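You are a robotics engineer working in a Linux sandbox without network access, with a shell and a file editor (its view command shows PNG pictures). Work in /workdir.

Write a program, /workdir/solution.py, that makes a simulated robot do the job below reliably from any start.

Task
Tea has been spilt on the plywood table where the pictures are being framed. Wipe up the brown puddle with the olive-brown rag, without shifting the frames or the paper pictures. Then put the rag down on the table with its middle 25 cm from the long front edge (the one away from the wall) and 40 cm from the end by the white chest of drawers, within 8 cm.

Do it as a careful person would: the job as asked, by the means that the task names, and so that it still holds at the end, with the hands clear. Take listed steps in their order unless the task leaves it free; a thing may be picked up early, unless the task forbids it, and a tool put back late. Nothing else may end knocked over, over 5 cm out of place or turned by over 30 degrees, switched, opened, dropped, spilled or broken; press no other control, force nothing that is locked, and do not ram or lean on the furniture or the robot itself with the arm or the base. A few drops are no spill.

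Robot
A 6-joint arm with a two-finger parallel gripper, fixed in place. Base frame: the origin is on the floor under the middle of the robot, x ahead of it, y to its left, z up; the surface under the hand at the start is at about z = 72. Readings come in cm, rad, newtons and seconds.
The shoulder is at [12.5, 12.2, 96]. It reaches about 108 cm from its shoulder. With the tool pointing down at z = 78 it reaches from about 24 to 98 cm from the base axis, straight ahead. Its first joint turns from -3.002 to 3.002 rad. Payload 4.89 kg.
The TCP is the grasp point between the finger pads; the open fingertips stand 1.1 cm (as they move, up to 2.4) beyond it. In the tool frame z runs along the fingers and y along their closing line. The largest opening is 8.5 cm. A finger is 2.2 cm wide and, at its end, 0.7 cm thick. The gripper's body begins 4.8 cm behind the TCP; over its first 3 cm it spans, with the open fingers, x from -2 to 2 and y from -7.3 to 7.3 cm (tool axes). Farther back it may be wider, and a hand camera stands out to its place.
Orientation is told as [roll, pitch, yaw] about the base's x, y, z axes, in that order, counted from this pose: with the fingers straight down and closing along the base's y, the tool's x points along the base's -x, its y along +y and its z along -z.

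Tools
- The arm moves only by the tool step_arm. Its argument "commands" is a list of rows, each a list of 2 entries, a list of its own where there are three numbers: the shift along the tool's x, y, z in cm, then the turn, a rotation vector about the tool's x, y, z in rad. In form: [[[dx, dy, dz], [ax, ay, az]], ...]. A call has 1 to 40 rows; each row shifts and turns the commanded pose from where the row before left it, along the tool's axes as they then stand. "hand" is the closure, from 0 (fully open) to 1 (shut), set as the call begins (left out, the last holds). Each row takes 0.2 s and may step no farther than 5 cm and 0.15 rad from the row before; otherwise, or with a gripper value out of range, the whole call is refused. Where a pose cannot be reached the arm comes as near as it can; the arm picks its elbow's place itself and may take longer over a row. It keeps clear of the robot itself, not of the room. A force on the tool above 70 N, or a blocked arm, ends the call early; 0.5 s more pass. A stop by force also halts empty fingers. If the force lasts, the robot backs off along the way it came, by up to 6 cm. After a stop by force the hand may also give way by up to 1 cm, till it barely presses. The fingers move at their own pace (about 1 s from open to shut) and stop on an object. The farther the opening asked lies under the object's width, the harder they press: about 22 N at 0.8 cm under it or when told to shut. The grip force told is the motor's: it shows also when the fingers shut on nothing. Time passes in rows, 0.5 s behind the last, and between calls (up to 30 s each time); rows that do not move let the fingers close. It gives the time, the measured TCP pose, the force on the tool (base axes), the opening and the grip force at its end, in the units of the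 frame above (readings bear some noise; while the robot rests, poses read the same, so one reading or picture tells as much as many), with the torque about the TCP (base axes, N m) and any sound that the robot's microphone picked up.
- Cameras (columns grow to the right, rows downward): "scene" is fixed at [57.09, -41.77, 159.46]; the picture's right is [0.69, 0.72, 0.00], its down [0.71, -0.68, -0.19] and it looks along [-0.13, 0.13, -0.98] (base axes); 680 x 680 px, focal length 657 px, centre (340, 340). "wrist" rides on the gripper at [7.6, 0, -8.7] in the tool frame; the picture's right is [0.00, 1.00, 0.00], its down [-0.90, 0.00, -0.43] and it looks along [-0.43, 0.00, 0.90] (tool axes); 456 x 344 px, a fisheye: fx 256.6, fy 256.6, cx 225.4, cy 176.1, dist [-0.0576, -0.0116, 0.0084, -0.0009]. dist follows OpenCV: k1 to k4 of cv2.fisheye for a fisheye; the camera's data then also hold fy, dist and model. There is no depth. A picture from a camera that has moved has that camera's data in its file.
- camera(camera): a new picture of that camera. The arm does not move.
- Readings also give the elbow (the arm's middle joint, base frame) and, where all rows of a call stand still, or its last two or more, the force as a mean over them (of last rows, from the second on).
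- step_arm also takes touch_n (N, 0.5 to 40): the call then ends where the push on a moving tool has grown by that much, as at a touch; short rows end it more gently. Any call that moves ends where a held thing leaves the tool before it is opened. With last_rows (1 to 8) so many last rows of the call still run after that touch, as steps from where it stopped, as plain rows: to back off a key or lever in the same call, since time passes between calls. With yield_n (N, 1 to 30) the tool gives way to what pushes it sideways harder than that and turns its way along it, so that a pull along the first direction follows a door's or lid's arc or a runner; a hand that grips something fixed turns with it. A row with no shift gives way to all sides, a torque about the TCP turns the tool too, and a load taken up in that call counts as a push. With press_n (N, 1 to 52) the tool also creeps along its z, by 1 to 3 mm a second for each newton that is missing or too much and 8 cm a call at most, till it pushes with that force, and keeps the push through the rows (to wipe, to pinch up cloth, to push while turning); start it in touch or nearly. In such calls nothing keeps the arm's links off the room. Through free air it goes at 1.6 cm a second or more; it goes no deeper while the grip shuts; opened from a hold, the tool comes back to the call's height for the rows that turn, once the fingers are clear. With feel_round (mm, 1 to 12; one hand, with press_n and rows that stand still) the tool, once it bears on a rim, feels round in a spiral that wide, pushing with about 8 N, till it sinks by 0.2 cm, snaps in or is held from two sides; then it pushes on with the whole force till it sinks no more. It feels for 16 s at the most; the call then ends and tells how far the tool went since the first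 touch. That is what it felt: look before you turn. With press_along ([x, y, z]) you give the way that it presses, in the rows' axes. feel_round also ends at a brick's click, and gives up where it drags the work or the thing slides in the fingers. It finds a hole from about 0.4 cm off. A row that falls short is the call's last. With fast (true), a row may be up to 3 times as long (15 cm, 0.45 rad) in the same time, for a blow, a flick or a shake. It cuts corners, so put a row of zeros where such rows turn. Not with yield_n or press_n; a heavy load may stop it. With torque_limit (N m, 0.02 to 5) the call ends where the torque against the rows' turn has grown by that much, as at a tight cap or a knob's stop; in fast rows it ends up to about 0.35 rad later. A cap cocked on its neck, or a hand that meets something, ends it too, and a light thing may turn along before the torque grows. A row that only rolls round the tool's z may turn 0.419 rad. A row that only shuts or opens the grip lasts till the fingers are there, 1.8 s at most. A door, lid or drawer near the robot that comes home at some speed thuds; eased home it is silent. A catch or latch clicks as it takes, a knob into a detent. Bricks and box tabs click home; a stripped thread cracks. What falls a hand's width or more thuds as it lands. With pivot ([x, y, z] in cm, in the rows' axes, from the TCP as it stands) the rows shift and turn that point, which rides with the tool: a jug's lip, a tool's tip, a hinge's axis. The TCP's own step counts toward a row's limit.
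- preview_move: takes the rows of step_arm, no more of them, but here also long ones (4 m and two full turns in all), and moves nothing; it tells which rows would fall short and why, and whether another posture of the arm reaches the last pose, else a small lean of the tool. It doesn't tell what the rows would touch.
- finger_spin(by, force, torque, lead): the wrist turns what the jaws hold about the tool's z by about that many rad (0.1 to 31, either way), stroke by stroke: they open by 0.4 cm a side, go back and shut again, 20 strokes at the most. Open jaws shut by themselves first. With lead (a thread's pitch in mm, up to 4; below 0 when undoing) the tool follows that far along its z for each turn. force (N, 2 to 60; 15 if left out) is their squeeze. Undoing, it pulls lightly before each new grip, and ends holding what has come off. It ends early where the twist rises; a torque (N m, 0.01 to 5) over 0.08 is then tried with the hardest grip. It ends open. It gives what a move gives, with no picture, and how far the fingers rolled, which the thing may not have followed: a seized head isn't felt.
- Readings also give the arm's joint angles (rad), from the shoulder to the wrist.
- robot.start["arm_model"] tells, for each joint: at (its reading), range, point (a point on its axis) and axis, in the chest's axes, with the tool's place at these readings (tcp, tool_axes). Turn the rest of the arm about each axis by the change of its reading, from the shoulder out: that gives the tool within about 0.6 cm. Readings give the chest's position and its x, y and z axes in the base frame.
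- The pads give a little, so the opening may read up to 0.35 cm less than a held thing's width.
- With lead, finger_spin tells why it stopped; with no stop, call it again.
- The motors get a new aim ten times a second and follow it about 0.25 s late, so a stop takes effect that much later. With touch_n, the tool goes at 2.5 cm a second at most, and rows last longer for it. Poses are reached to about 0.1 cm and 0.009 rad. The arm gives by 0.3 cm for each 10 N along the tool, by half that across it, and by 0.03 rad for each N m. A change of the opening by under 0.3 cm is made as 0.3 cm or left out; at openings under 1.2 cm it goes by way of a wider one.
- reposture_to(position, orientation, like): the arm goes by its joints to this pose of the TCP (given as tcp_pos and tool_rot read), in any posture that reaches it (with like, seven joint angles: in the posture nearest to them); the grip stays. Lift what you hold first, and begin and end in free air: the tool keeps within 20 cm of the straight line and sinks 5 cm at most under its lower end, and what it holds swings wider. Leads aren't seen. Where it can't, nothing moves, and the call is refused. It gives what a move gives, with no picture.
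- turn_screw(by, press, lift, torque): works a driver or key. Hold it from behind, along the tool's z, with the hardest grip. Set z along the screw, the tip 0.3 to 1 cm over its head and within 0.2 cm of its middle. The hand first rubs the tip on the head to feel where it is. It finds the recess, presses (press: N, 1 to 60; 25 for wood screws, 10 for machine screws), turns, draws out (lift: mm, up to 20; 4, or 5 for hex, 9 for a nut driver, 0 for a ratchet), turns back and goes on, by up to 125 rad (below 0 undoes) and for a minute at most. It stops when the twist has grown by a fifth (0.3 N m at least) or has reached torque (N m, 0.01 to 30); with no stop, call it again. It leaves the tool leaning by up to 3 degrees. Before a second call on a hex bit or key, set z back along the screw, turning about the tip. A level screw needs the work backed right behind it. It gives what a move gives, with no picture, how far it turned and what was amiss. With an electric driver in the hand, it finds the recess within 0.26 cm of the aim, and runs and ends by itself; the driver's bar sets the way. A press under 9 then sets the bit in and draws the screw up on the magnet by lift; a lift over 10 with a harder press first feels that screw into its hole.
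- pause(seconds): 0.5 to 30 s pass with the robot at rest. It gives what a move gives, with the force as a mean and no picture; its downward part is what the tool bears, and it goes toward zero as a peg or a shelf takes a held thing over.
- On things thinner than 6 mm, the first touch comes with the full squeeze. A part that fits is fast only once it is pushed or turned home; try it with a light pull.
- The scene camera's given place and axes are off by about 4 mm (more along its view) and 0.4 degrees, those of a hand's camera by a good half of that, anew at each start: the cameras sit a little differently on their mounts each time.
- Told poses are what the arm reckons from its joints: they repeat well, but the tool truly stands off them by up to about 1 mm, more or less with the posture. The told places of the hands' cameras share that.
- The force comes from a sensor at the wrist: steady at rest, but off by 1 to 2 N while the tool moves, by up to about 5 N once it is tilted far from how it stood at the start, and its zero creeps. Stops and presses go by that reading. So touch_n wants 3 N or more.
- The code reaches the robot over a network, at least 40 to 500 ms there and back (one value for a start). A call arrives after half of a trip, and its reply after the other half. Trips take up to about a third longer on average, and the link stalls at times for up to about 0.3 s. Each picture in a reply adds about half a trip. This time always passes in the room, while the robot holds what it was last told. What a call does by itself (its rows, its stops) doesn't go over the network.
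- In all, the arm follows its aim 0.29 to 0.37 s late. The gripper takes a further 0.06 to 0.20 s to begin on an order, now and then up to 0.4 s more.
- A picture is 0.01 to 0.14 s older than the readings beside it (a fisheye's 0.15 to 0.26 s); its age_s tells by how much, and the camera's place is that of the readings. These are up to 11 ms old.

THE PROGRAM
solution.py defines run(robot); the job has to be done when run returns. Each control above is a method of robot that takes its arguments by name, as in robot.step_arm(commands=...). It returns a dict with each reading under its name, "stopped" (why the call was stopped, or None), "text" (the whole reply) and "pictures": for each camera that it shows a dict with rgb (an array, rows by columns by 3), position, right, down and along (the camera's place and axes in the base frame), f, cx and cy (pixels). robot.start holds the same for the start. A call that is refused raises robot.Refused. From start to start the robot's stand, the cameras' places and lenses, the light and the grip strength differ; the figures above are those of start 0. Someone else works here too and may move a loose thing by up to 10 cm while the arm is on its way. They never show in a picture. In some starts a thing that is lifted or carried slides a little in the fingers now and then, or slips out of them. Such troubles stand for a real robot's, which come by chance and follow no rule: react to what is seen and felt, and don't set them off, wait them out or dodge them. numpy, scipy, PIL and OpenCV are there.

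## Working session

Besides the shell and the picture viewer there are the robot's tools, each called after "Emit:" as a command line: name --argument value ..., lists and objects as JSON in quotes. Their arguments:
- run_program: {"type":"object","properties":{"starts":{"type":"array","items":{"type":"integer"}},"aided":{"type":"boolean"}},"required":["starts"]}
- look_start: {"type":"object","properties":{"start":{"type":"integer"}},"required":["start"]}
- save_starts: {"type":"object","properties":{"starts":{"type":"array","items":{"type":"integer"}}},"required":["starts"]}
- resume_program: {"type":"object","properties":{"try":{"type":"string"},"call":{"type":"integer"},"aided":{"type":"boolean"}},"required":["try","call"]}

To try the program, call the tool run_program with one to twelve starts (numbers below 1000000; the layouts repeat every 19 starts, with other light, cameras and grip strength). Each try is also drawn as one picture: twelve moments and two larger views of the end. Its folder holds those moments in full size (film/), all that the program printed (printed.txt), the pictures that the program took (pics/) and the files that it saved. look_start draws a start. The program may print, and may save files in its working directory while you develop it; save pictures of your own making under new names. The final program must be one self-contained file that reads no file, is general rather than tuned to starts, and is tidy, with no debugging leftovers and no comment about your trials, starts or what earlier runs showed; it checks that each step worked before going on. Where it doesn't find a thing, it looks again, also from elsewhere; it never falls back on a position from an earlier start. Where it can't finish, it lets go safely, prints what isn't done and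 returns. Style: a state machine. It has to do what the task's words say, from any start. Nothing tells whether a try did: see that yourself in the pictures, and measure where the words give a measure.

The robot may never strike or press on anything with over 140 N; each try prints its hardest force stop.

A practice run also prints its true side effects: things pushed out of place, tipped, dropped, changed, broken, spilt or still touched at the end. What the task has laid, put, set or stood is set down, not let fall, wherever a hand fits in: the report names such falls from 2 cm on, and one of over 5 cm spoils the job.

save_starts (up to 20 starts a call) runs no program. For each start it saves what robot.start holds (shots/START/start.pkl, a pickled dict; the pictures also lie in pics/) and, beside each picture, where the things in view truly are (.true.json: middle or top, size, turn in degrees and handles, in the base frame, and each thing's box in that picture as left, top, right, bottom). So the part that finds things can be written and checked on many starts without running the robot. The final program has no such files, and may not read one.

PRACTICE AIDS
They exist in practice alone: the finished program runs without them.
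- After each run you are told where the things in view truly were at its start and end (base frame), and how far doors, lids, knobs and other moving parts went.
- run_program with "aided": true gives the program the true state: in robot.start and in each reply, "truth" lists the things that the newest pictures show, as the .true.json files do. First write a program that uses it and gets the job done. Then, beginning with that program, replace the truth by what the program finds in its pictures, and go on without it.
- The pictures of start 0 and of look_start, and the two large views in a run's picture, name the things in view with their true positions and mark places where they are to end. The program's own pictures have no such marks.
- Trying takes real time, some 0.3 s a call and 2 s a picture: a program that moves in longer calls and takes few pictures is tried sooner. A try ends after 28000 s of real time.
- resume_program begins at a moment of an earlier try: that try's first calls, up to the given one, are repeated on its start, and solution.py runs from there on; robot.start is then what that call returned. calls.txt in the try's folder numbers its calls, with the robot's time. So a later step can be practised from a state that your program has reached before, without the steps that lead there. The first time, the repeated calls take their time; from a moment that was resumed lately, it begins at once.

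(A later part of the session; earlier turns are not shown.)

View /workdir/w/sc0.png

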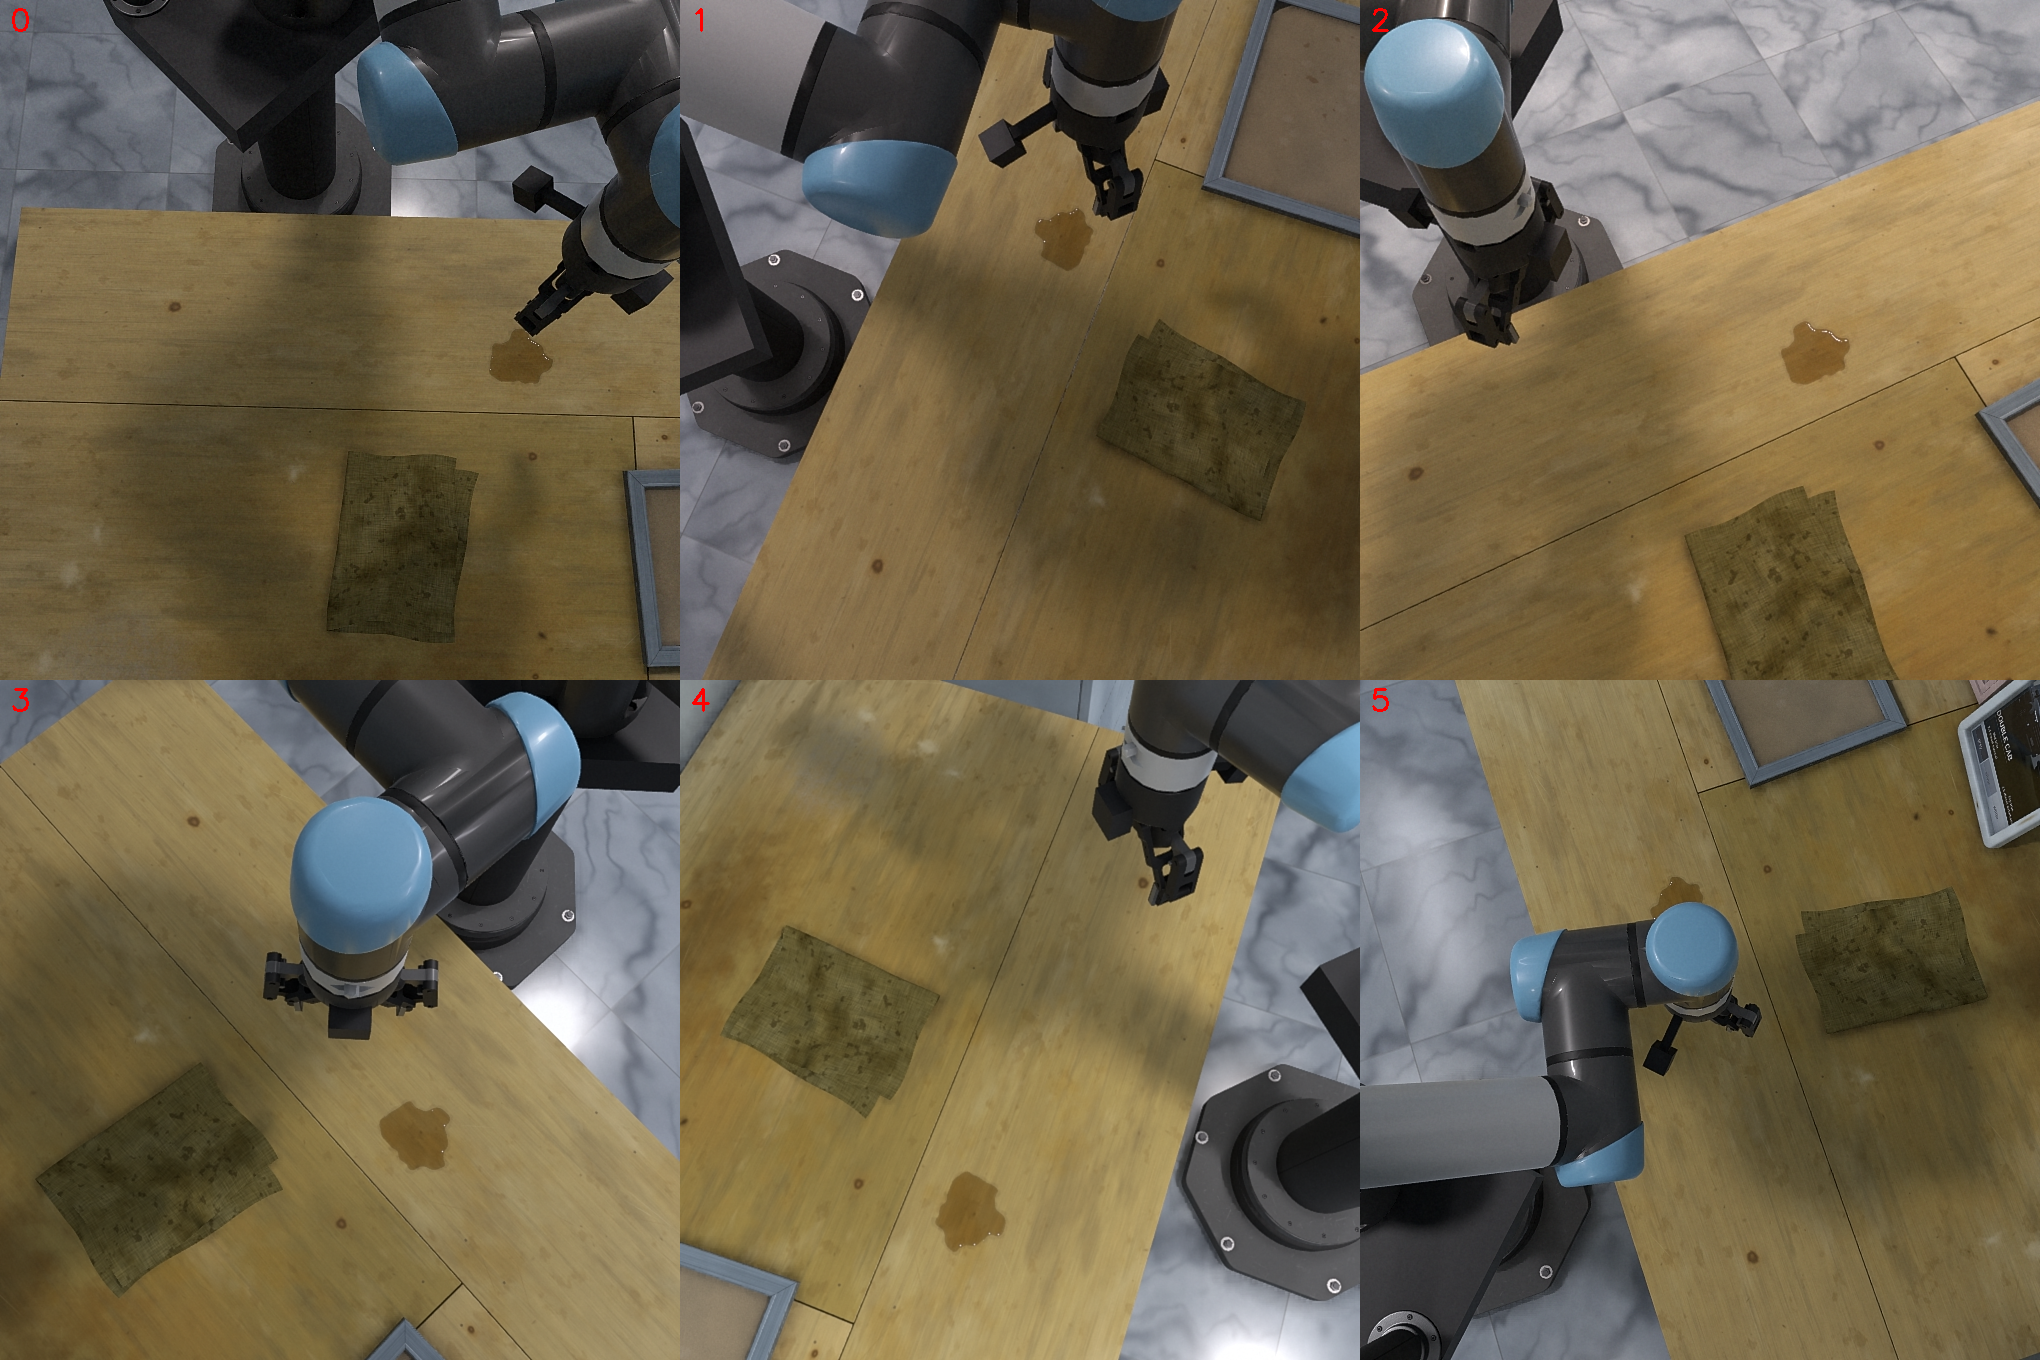

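View /workdir/w/sc1.png

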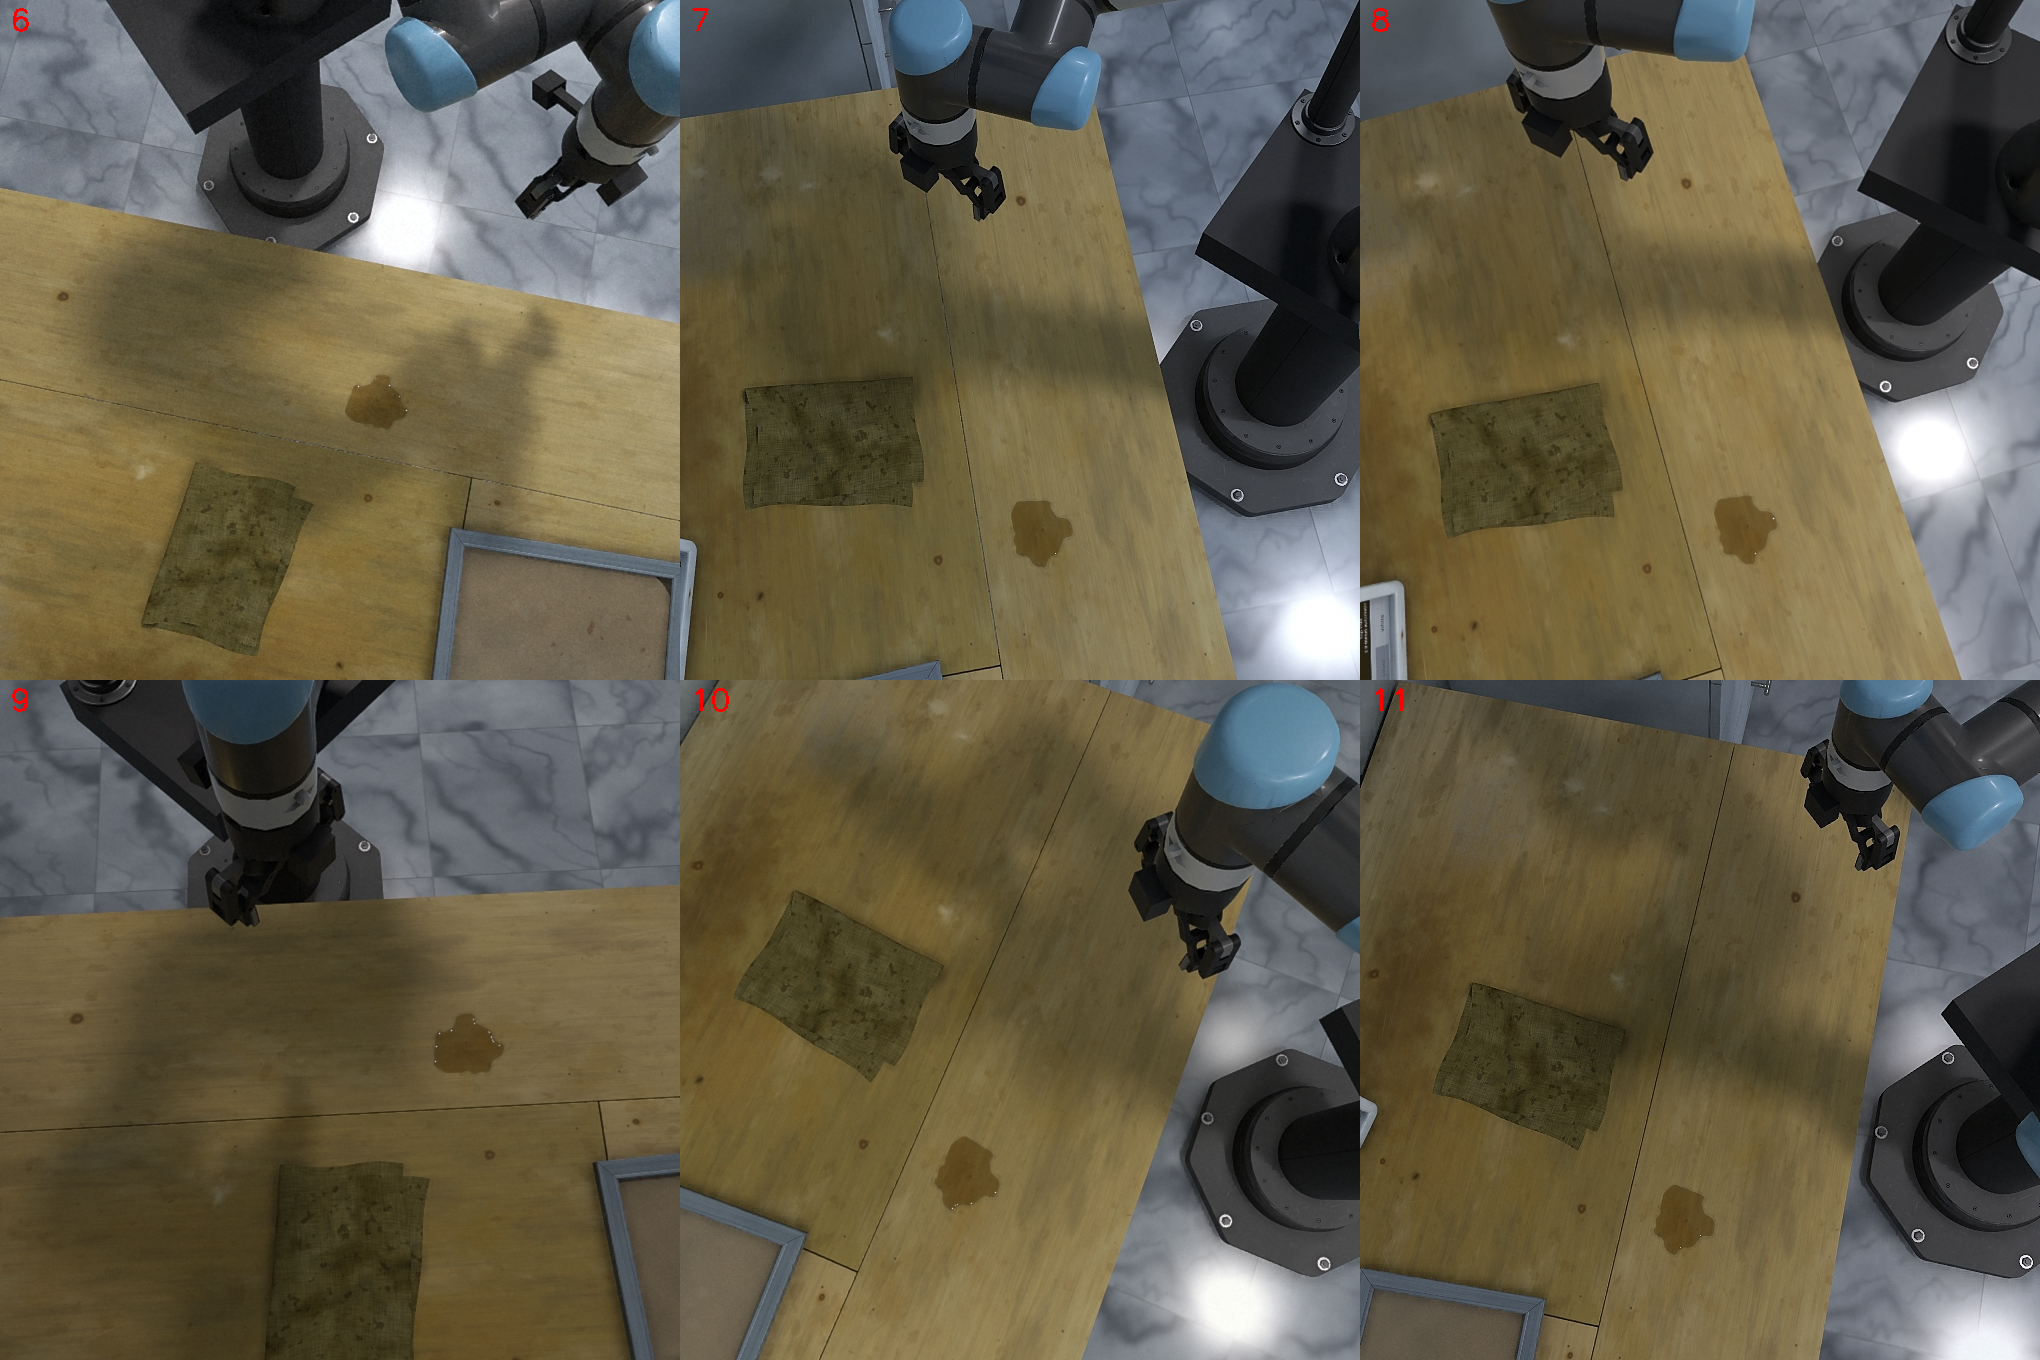

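View /workdir/w/sc2.png

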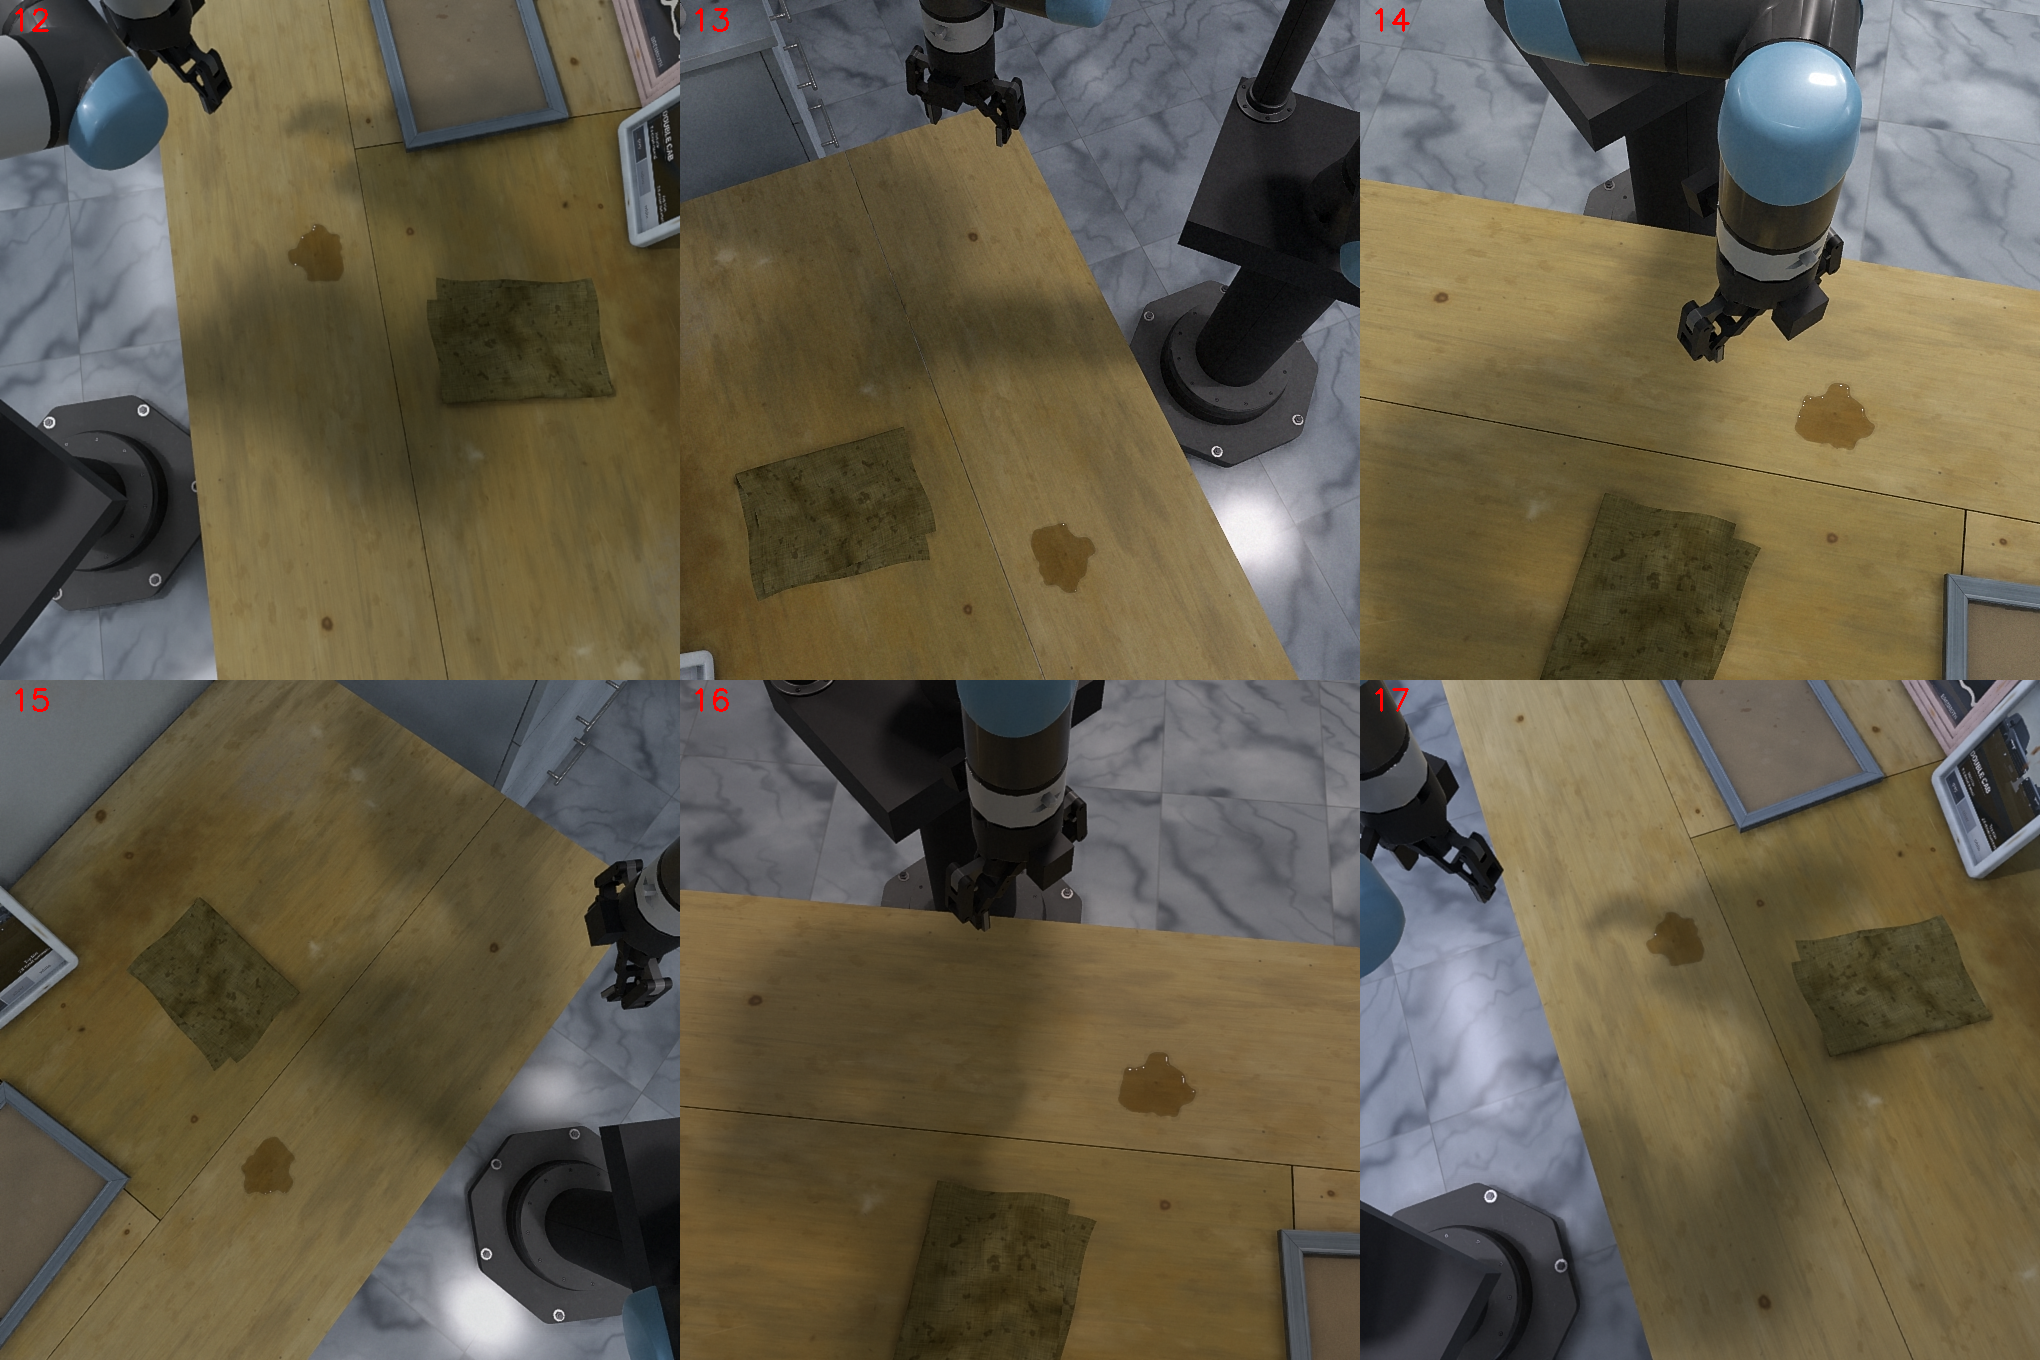

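View /workdir/w/wr.png

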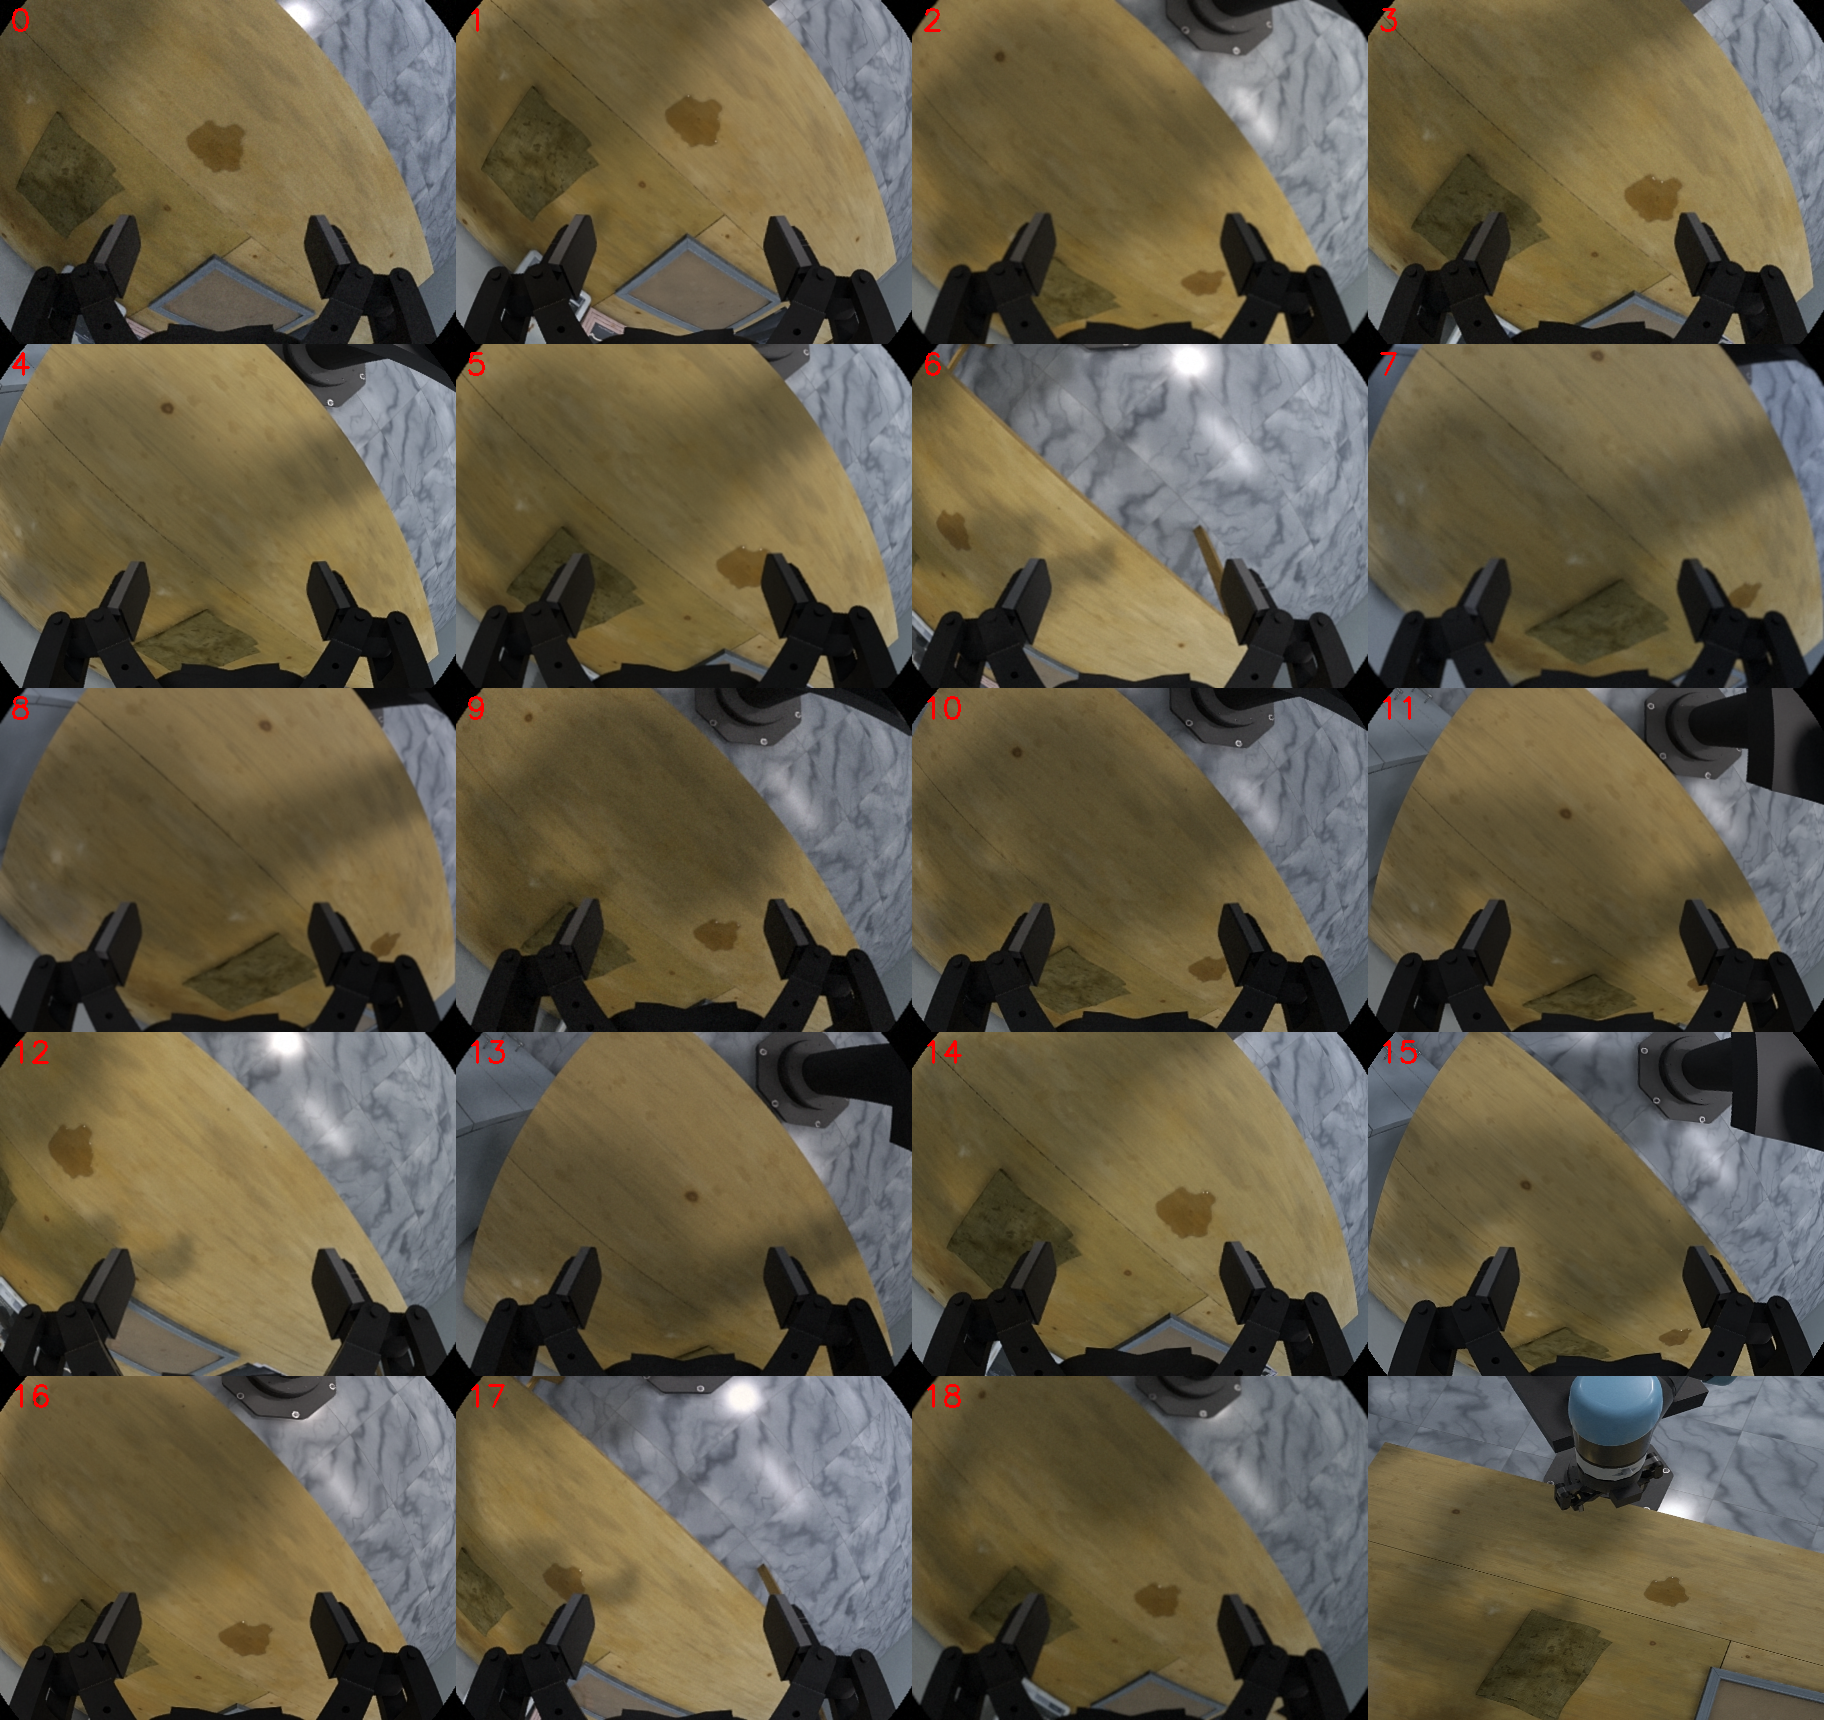

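```bash
cd /workdir; cat > solution.py <<'EOF'
import numpy as np
from scipy.spatial.transform import Rotation as Rot
R0=np.diag([-1.,1,-1])
class A:
    def __init__(s,robot): s.r=robot; s.l=robot.start
    def R(s): return Rot.from_euler('xyz',s.l['tool_rot']).as_matrix()@R0
    def p(s): return np.array(s.l['tcp_pos'],float)
    def step(s,rows,**k):
        s.l=s.r.step_arm(commands=rows,**k)
        print('>>',len(rows),k,list(s.l.get('pictures',{}).keys()));print(' | '.join(x for x in s.l['text'].split('\n') if not x.startswith(('chest','elbow'))))
        return s.l
    def go(s,p,yaw=None,pitch=0,v=4,**k):
        R=s.R(); d=np.array(p,float)-s.p()
        Rt=R if yaw is None else Rot.from_euler('xyz',[0,pitch,yaw]).as_matrix()@R0
        w=Rot.from_matrix(R.T@Rt).as_rotvec()
        n=int(max(1,np.ceil(np.linalg.norm(d)/v),np.ceil(np.linalg.norm(w)/.14)))
        rows=[]
        for i in range(n):
            rows.append([(R.T@d/n).tolist(),(w/n).tolist()]); R=R@Rot.from_rotvec(w/n).as_matrix()
        return s.step(rows,**k)
    def path(s,pts,v=1.5,**k):
        R=s.R(); c=s.p()[:2]; rows=[]
        for q in pts:
            d=np.array(q)-c; n=int(np.ceil(np.linalg.norm(d)/v)); c=np.array(q)
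            rows+=[[(R.T@np.r_[d/n,0]).tolist(),[0,0,0]]]*n
        return s.step(rows,**k)
    def look(s):
        s.r.camera(camera='scene'); s.r.camera(camera='wrist')
Z=[[0,0,0],[0,0,0]]
def run(robot):
    a=A(robot)
    rag=[t for t in robot.start['truth'] if t['name']=='rag'][0] if isinstance(robot.start['truth'],list) else None
    print(robot.start['truth'])
    c=np.array(rag['centre'][:2])
    yaw=-np.pi/4
    a.go([*c,90],yaw,hand=0.3)
    a.go([*c,77],yaw)
    a.go([*c,72],yaw,v=0.5,touch_n=4)
    a.step([Z]*5,press_n=8)
    a.step([Z]*10,press_n=8,hand=1)
    a.go([*c,80],yaw,v=1.5)
    print(a.l.get('truth'))
    a.go([*c,95],yaw,v=2)
    print(a.l.get('truth'))
    P=np.array([63.5,-15]); u=np.array([.707,.707]); n=np.array([.707,-.707])
    a.go([*(P-u*8),95],yaw,v=3)
    a.go([*(P-u*8),79],yaw,v=2)
    a.go([*(P-u*8),72],yaw,v=0.5,touch_n=4)
    print(a.l.get('truth'))
    a.path([P+u*6,P-u*8],press_n=6)
    print(a.l.get('truth'))
    a.go([*(P-u*8),95],yaw,v=2)
    G=np.array([46,-38.9])
    a.go([*G,95],yaw,v=3)
    print(a.l.get('truth'))
    a.go([*G,79],yaw,v=2)
    a.go([*G,72],yaw,v=0.5,touch_n=4)
    a.step([Z]*5,hand=0.2)
    a.go([*G,95],yaw,v=2)
    print(a.l.get('truth'))
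    a.look()
EOF
```

```text
(no output)
```

Emit:
run_program --starts '[0]' --aided true

```text
start 0: the program ran to its end; ended at 46 s after 19 calls; force stops 0; side effects: none; picture: runs/002_start0/film.png
truly, at the start (base frame, cm): rag middle [69.6, -42.8, 72.2], its own corners [[70.5, -29.0, 72.1], [67.1, -29.8, 72.3], [81.7, -45.7, 72.4], [82.9, -46.1, 72.1]], 50% lying open; plywood table top [79.2, -26.9, 72.0], turned -135.0 degrees
truly, at the end (base frame, cm): rag middle [45.6, -39.0, 73.2], its own corners [[42.9, -33.7, 72.8], [41.9, -28.3, 72.4], [53.8, -46.4, 72.1], [50.1, -43.5, 72.5]], 25% lying open; plywood table top [79.2, -26.9, 72.0], turned -135.0 degrees
tool_rot: [-0.007, 0.0, -0.786] | wrist_force: [0.2, 0.3, 0.0] | moment: [-0.04, 0.03, 0.0] | grip_width: 0.32 | gripper_force: 21.2 | joint angles: [-1.012, 0.223, 0.0, 1.829, 2.053, 1.578, -0.229] | joints allow a turn about the tool's z of: [3.142, -2.793]
[{'name': 'rag', 'centre': [44.8, -39.3, 90.0], 'corners': [[45.9, -46.6, 87.5], [51.5, -42.8, 89.5], [40.7, -32.4, 86.2], [36.2, -35.9, 91.6]], 'top_z': 95.3, 'own_corners': [[42.3, -33.8, 82.4], [40.7, -32.4, 86.2], [50.2, -46.4, 86.9], [49.1, -43.8, 85.9]], 'lies_open': 0.15}, {'name': 'plywood table', 'top': [79.2, -26.9, 72.0], 'size': [142.0, 78.0], 'yaw': -135.0}]
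>> 9 {} []
clock: 37.6 | tcp_pos: [46.01, -38.85, 78.95] | tool_rot: [0.002, -0.005, -0.785] | wrist_force: [0.0, 0.1, 0.6] | moment: [-0.01, 0.0, 0.01] | grip_width: 0.32 | gripper_force: 22.0 | joint angles: [-1.014, 0.478, 0.0, 1.99, 2.471, 1.567, -0.229] | joints allow a turn about the tool's z of: [3.142, -2.793]
>> 14 {'touch_n': 4} []
clock: 40.2 | tcp_pos: [46.06, -38.83, 75.36] | tool_rot: [0.002, 0.005, -0.785] | wrist_force: [-0.3, 0.5, 1.3] | moment: [-0.07, -0.05, 0.0] | grip_width: 0.32 | gripper_force: 22.1 | joint angles: [-1.012, 0.555, 0.0, 1.993, 2.543, 1.569, -0.227] | joints allow a turn about the tool's z of: [3.142, -2.793] | stopped in row 10: the force on the tool changed by as much as was asked; the commanded pose now lies on the row's line, as far along as the tool got
>> 5 {'hand': 0.2} []
clock: 43.0 | tcp_pos: [46.07, -38.84, 75.38] | tool_rot: [0.002, 0.005, -0.785] | wrist_force: [-0.3, -0.1, 0.4] | mean force: [-0.19, 0.14, 0.6] | moment: [0.0, -0.03, 0.01] | grip_width: 6.77 | gripper_force: 0.1 | joint angles: [-1.012, 0.555, 0.0, 1.993, 2.543, 1.569, -0.227] | joints allow a turn about the tool's z of: [3.142, -2.793]
>> 10 {} []
clock: 45.8 | tcp_pos: [45.99, -38.83, 94.97] | tool_rot: [0.002, 0.0, -0.785] | wrist_force: [-0.2, 0.2, -0.1] | moment: [-0.03, -0.02, 0.0] | grip_width: 6.8 | gripper_force: 0.0 | joint angles: [-1.014, 0.223, 0.0, 1.831, 2.054, 1.569, -0.229] | joints allow a turn about the tool's z of: [3.142, -2.793]
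[{'name': 'rag', 'centre': [45.6, -39.0, 73.2], 'corners': [[53.8, -46.4, 72.1], [41.9, -28.3, 72.4], [36.9, -37.8, 72.7], [48.3, -48.7, 72.3]], 'top_z': 76.4, 'own_corners': [[42.9, -33.7, 72.8], [41.9, -28.3, 72.4], [53.8, -46.4, 72.1], [50.1, -43.5, 72.5]], 'lies_open': 0.25}, {'name': 'plywood table', 'top': [79.2, -26.9, 72.0], 'size': [142.0, 78.0], 'yaw': -135.0}]
```

View /workdir/runs/002_start0/film.png

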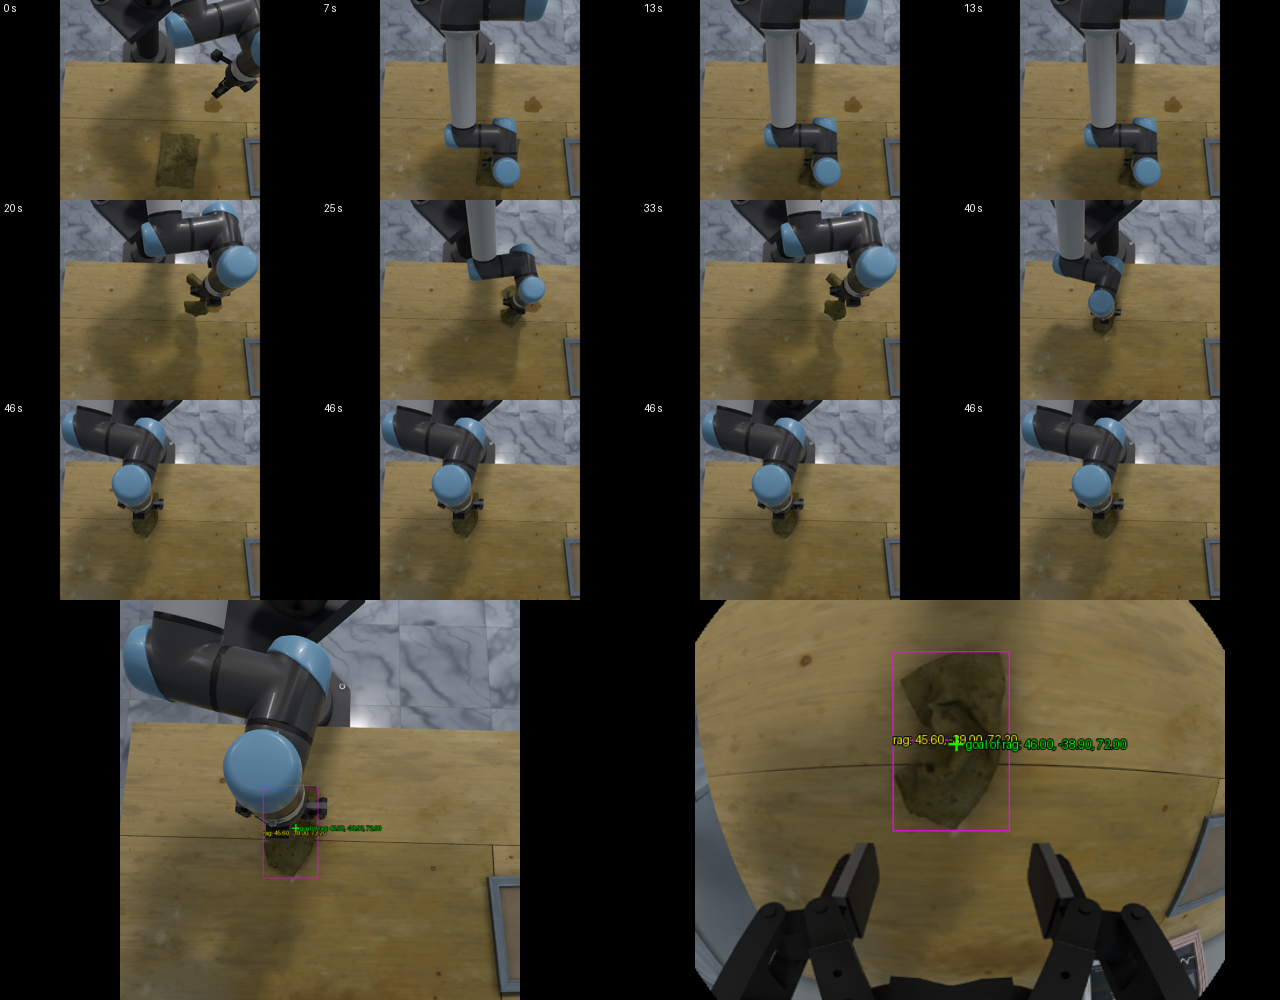

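```bash
cd /workdir; ls -R runs/002_start0; cat runs/002_start0/calls.txt; sed -e 's/joint angles.*tool.s z of: [^]]*\]//' -e "s/, {'name': 'plywood.*//" runs/002_start0/printed.txt | head -36
```

```text
runs/002_start0:
calls.txt
film
film.png
pics
printed.txt
solution.py

runs/002_start0/film:
00_0s.png
01_7s.png
02_13s.png
03_13s.png
04_20s.png
05_25s.png
06_33s.png
07_40s.png
08_46s.png
09_46s.png
10_46s.png
11_46s.png

runs/002_start0/pics:
000_scene.json
000_scene.png
000_wrist.json
000_wrist.png
025_scene.json
025_scene.png
026_wrist.json
026_wrist.png
1 2.5 s step_arm
2 4.1 s step_arm
3 6.5 s step_arm
4 8.3 s step_arm
5 12.7 s step_arm
6 14.9 s step_arm
7 17.3 s step_arm
8 19.9 s step_arm
9 22.3 s step_arm
10 24.9 s step_arm
11 29.7 s step_arm
12 32.7 s step_arm
13 35.1 s step_arm
14 37.6 s step_arm
15 40.2 s step_arm
16 43.0 s step_arm
17 45.8 s step_arm
18 45.9 s camera
19 46.0 s camera
[{'name': 'rag', 'centre': [69.6, -42.8, 72.2], 'corners': [[82.9, -46.1, 72.1], [70.5, -29.0, 72.1], [56.7, -39.4, 72.8], [70.7, -56.7, 72.7]], 'top_z': 73.3, 'own_corners': [[70.5, -29.0, 72.1], [67.1, -29.8, 72.3], [81.7, -45.7, 72.4], [82.9, -46.1, 72.1]], 'lies_open': 0.5}
>> 8 {'hand': 0.3} []
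clock: 2.5 | tcp_pos: [69.58, -42.85, 89.98] | tool_rot: [-0.004, 0.0, -0.785] | wrist_force: [0.0, 0.4, 0.0] | moment: [-0.07, 0.01, 0.02] | grip_width: 5.9 | gripper_force: 0.1 | 
>> 4 {} []
clock: 4.1 | tcp_pos: [69.63, -42.76, 77.0] | tool_rot: [0.005, 0.0, -0.785] | wrist_force: [0.0, -0.2, 0.6] | moment: [0.03, 0.0, 0.02] | grip_width: 5.9 | gripper_force: 0.0 | 
>> 11 {'touch_n': 4} []
clock: 6.5 | tcp_pos: [69.69, -42.78, 74.15] | tool_rot: [0.004, -0.002, -0.785] | wrist_force: [0.2, 0.1, 2.1] | moment: [-0.01, 0.02, 0.01] | grip_width: 5.98 | gripper_force: 0.6 |  | stopped in row 9: the force on the tool changed by as much as was asked; the commanded pose now lies on the row's line, as far along as the tool got
>> 5 {'press_n': 8} []
clock: 8.3 | tcp_pos: [69.67, -42.78, 74.1] | tool_rot: [0.004, -0.003, -0.786] | wrist_force: [-1.2, 1.1, 8.2] | mean force: [-0.43, 0.61, 6.52] | moment: [-0.03, 0.07, 0.0] | grip_width: 6.01 | gripper_force: 1.9 | 
>> 10 {'press_n': 8, 'hand': 1} []
clock: 12.7 | tcp_pos: [69.66, -42.84, 74.64] | tool_rot: [0.0, -0.005, -0.785] | wrist_force: [1.0, -0.5, 8.2] | mean force: [0.88, -0.39, 8.06] | moment: [0.0, -0.04, -0.01] | grip_width: 0.65 | gripper_force: 18.8 | 
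>> 4 {} []
clock: 14.9 | tcp_pos: [69.58, -42.78, 79.63] | tool_rot: [0.0, 0.007, -0.785] | wrist_force: [-0.4, -0.2, -0.2] | moment: [0.03, -0.06, -0.01] | grip_width: 0.32 | gripper_force: 22.3 | 
[{'name': 'rag', 'centre': [69.3, -42.9, 75.4], 'corners': [[78.5, -47.6, 72.1], [67.3, -32.4, 72.1], [60.1, -37.0, 73.3], [73.6, -53.8, 72.1]], 'top_z': 79.9, 'own_corners': [[67.3, -32.4, 72.1], [64.3, -33.9, 72.2], [77.4, -47.5, 72.3], [78.5, -47.6, 72.1]], 'lies_open': 0.22}
>> 8 {} []
clock: 17.3 | tcp_pos: [69.58, -42.76, 95.0] | tool_rot: [0.0, 0.0, -0.786] | wrist_force: [-0.1, 0.3, -0.2] | moment: [-0.03, -0.01, -0.01] | grip_width: 0.32 | gripper_force: 22.0 | 
[{'name': 'rag', 'centre': [68.3, -43.0, 89.8], 'corners': [[74.9, -44.8, 87.8], [65.2, -36.9, 83.7], [59.8, -40.4, 91.9], [68.7, -49.6, 87.4]], 'top_z': 95.2, 'own_corners': [[64.5, -36.9, 83.2], [62.8, -36.8, 86.3], [73.0, -48.4, 85.5], [72.6, -48.0, 83.9]], 'lies_open': 0.14}
>> 9 {} []
clock: 19.9 | tcp_pos: [57.83, -20.6, 94.9] | tool_rot: [0.0, 0.0, -0.786] | wrist_force: [-0.2, -0.3, 0.3] | moment: [0.05, -0.04, -0.01] | grip_width: 0.32 | gripper_force: 21.6 | 
>> 8 {} []
clock: 22.3 | tcp_pos: [57.94, -20.68, 79.04] | tool_rot: [0.0, 0.0, -0.786] | wrist_force: [-0.4, 0.1, 0.4] | moment: [-0.01, -0.04, 0.01] | grip_width: 0.32 | gripper_force: 21.7 | 
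>> 15 {'touch_n': 4} []
clock: 24.9 | tcp_pos: [57.91, -20.6, 75.41] | tool_rot: [0.0, 0.002, -0.786] | wrist_force: [0.6, 0.5, 0.3] | moment: [-0.07, 0.07, 0.01] | grip_width: 0.32 | gripper_force: 21.1 |  | stopped in row 10: the force on the tool changed by as much as was asked; the commanded pose now lies on the row's line, as far along as the tool got
[{'name': 'rag', 'centre': [57.3, -20.8, 73.2], 'corners': [[64.4, -28.7, 72.1], [53.5, -10.4, 72.3], [48.9, -20.0, 72.9], [60.0, -29.8, 72.3]], 'top_z': 76.0, 'own_corners': [[52.8, -14.5, 72.9], [53.5, -10.4, 72.3], [64.4, -28.7, 72.1], [61.5, -25.6, 72.7]], 'lies_open': 0.23}
>> 20 {'press_n': 6} []
clock: 29.7 | tcp_pos: [57.97, -20.54, 74.83] | tool_rot: [0.005, -0.002, -0.785] | wrist_force: [2.7, 2.5, 5.7] | moment: [-0.02, 0.01, 0.0] | grip_width: 0.32 | gripper_force: 22.4 | 
[{'name': 'rag', 'centre': [58.0, -20.5, 72.9], 'corners': [[66.4, -27.4, 72.1], [58.4, -7.9, 72.1], [49.6, -15.9, 72.4], [60.4, -30.1, 72.6]], 'top_z': 75.5, 'own_corners': [[58.4, -7.9, 72.1], [54.6, -9.7, 72.4], [66.4, -27.4, 72.1], [63.3, -24.8, 72.4]], 'lies_open': 0.28}
>> 11 {} []
clock: 32.7 | tcp_pos: [57.76, -20.7, 94.73] | tool_rot: [0.0, 0.0, -0.785] | wrist_force: [-0.3, 0.2, -0.6] | moment: [-0.02, -0.03, -0.02] | grip_width: 0.32 | gripper_force: 21.6 | 
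>> 8 {} []
clock: 35.1 | tcp_pos: [45.89, -38.97, 95.11] | tool_rot: [-0.007, 0.0, -0.786] | wrist_force: [0.2, 0.3, 0.0] | moment: [-0.04, 0.03, 0.0] | grip_width: 0.32 | gripper_force: 21.2 | 
[{'name': 'rag', 'centre': [44.8, -39.3, 90.0], 'corners': [[45.9, -46.6, 87.5], [51.5, -42.8, 89.5], [40.7, -32.4, 86.2], [36.2, -35.9, 91.6]], 'top_z': 95.3, 'own_corners': [[42.3, -33.8, 82.4], [40.7, -32.4, 86.2], [50.2, -46.4, 86.9], [49.1, -43.8, 85.9]], 'lies_open': 0.15}
>> 9 {} []
clock: 37.6 | tcp_pos: [46.01, -38.85, 78.95] | tool_rot: [0.002, -0.005, -0.785] | wrist_force: [0.0, 0.1, 0.6] | moment: [-0.01, 0.0, 0.01] | grip_width: 0.32 | gripper_force: 22.0 | 
>> 14 {'touch_n': 4} []
clock: 40.2 | tcp_pos: [46.06, -38.83, 75.36] | tool_rot: [0.002, 0.005, -0.785] | wrist_force: [-0.3, 0.5, 1.3] | moment: [-0.07, -0.05, 0.0] | grip_width: 0.32 | gripper_force: 22.1 |  | stopped in row 10: the force on the tool changed by as much as was asked; the commanded pose now lies on the row's line, as far along as the tool got
```

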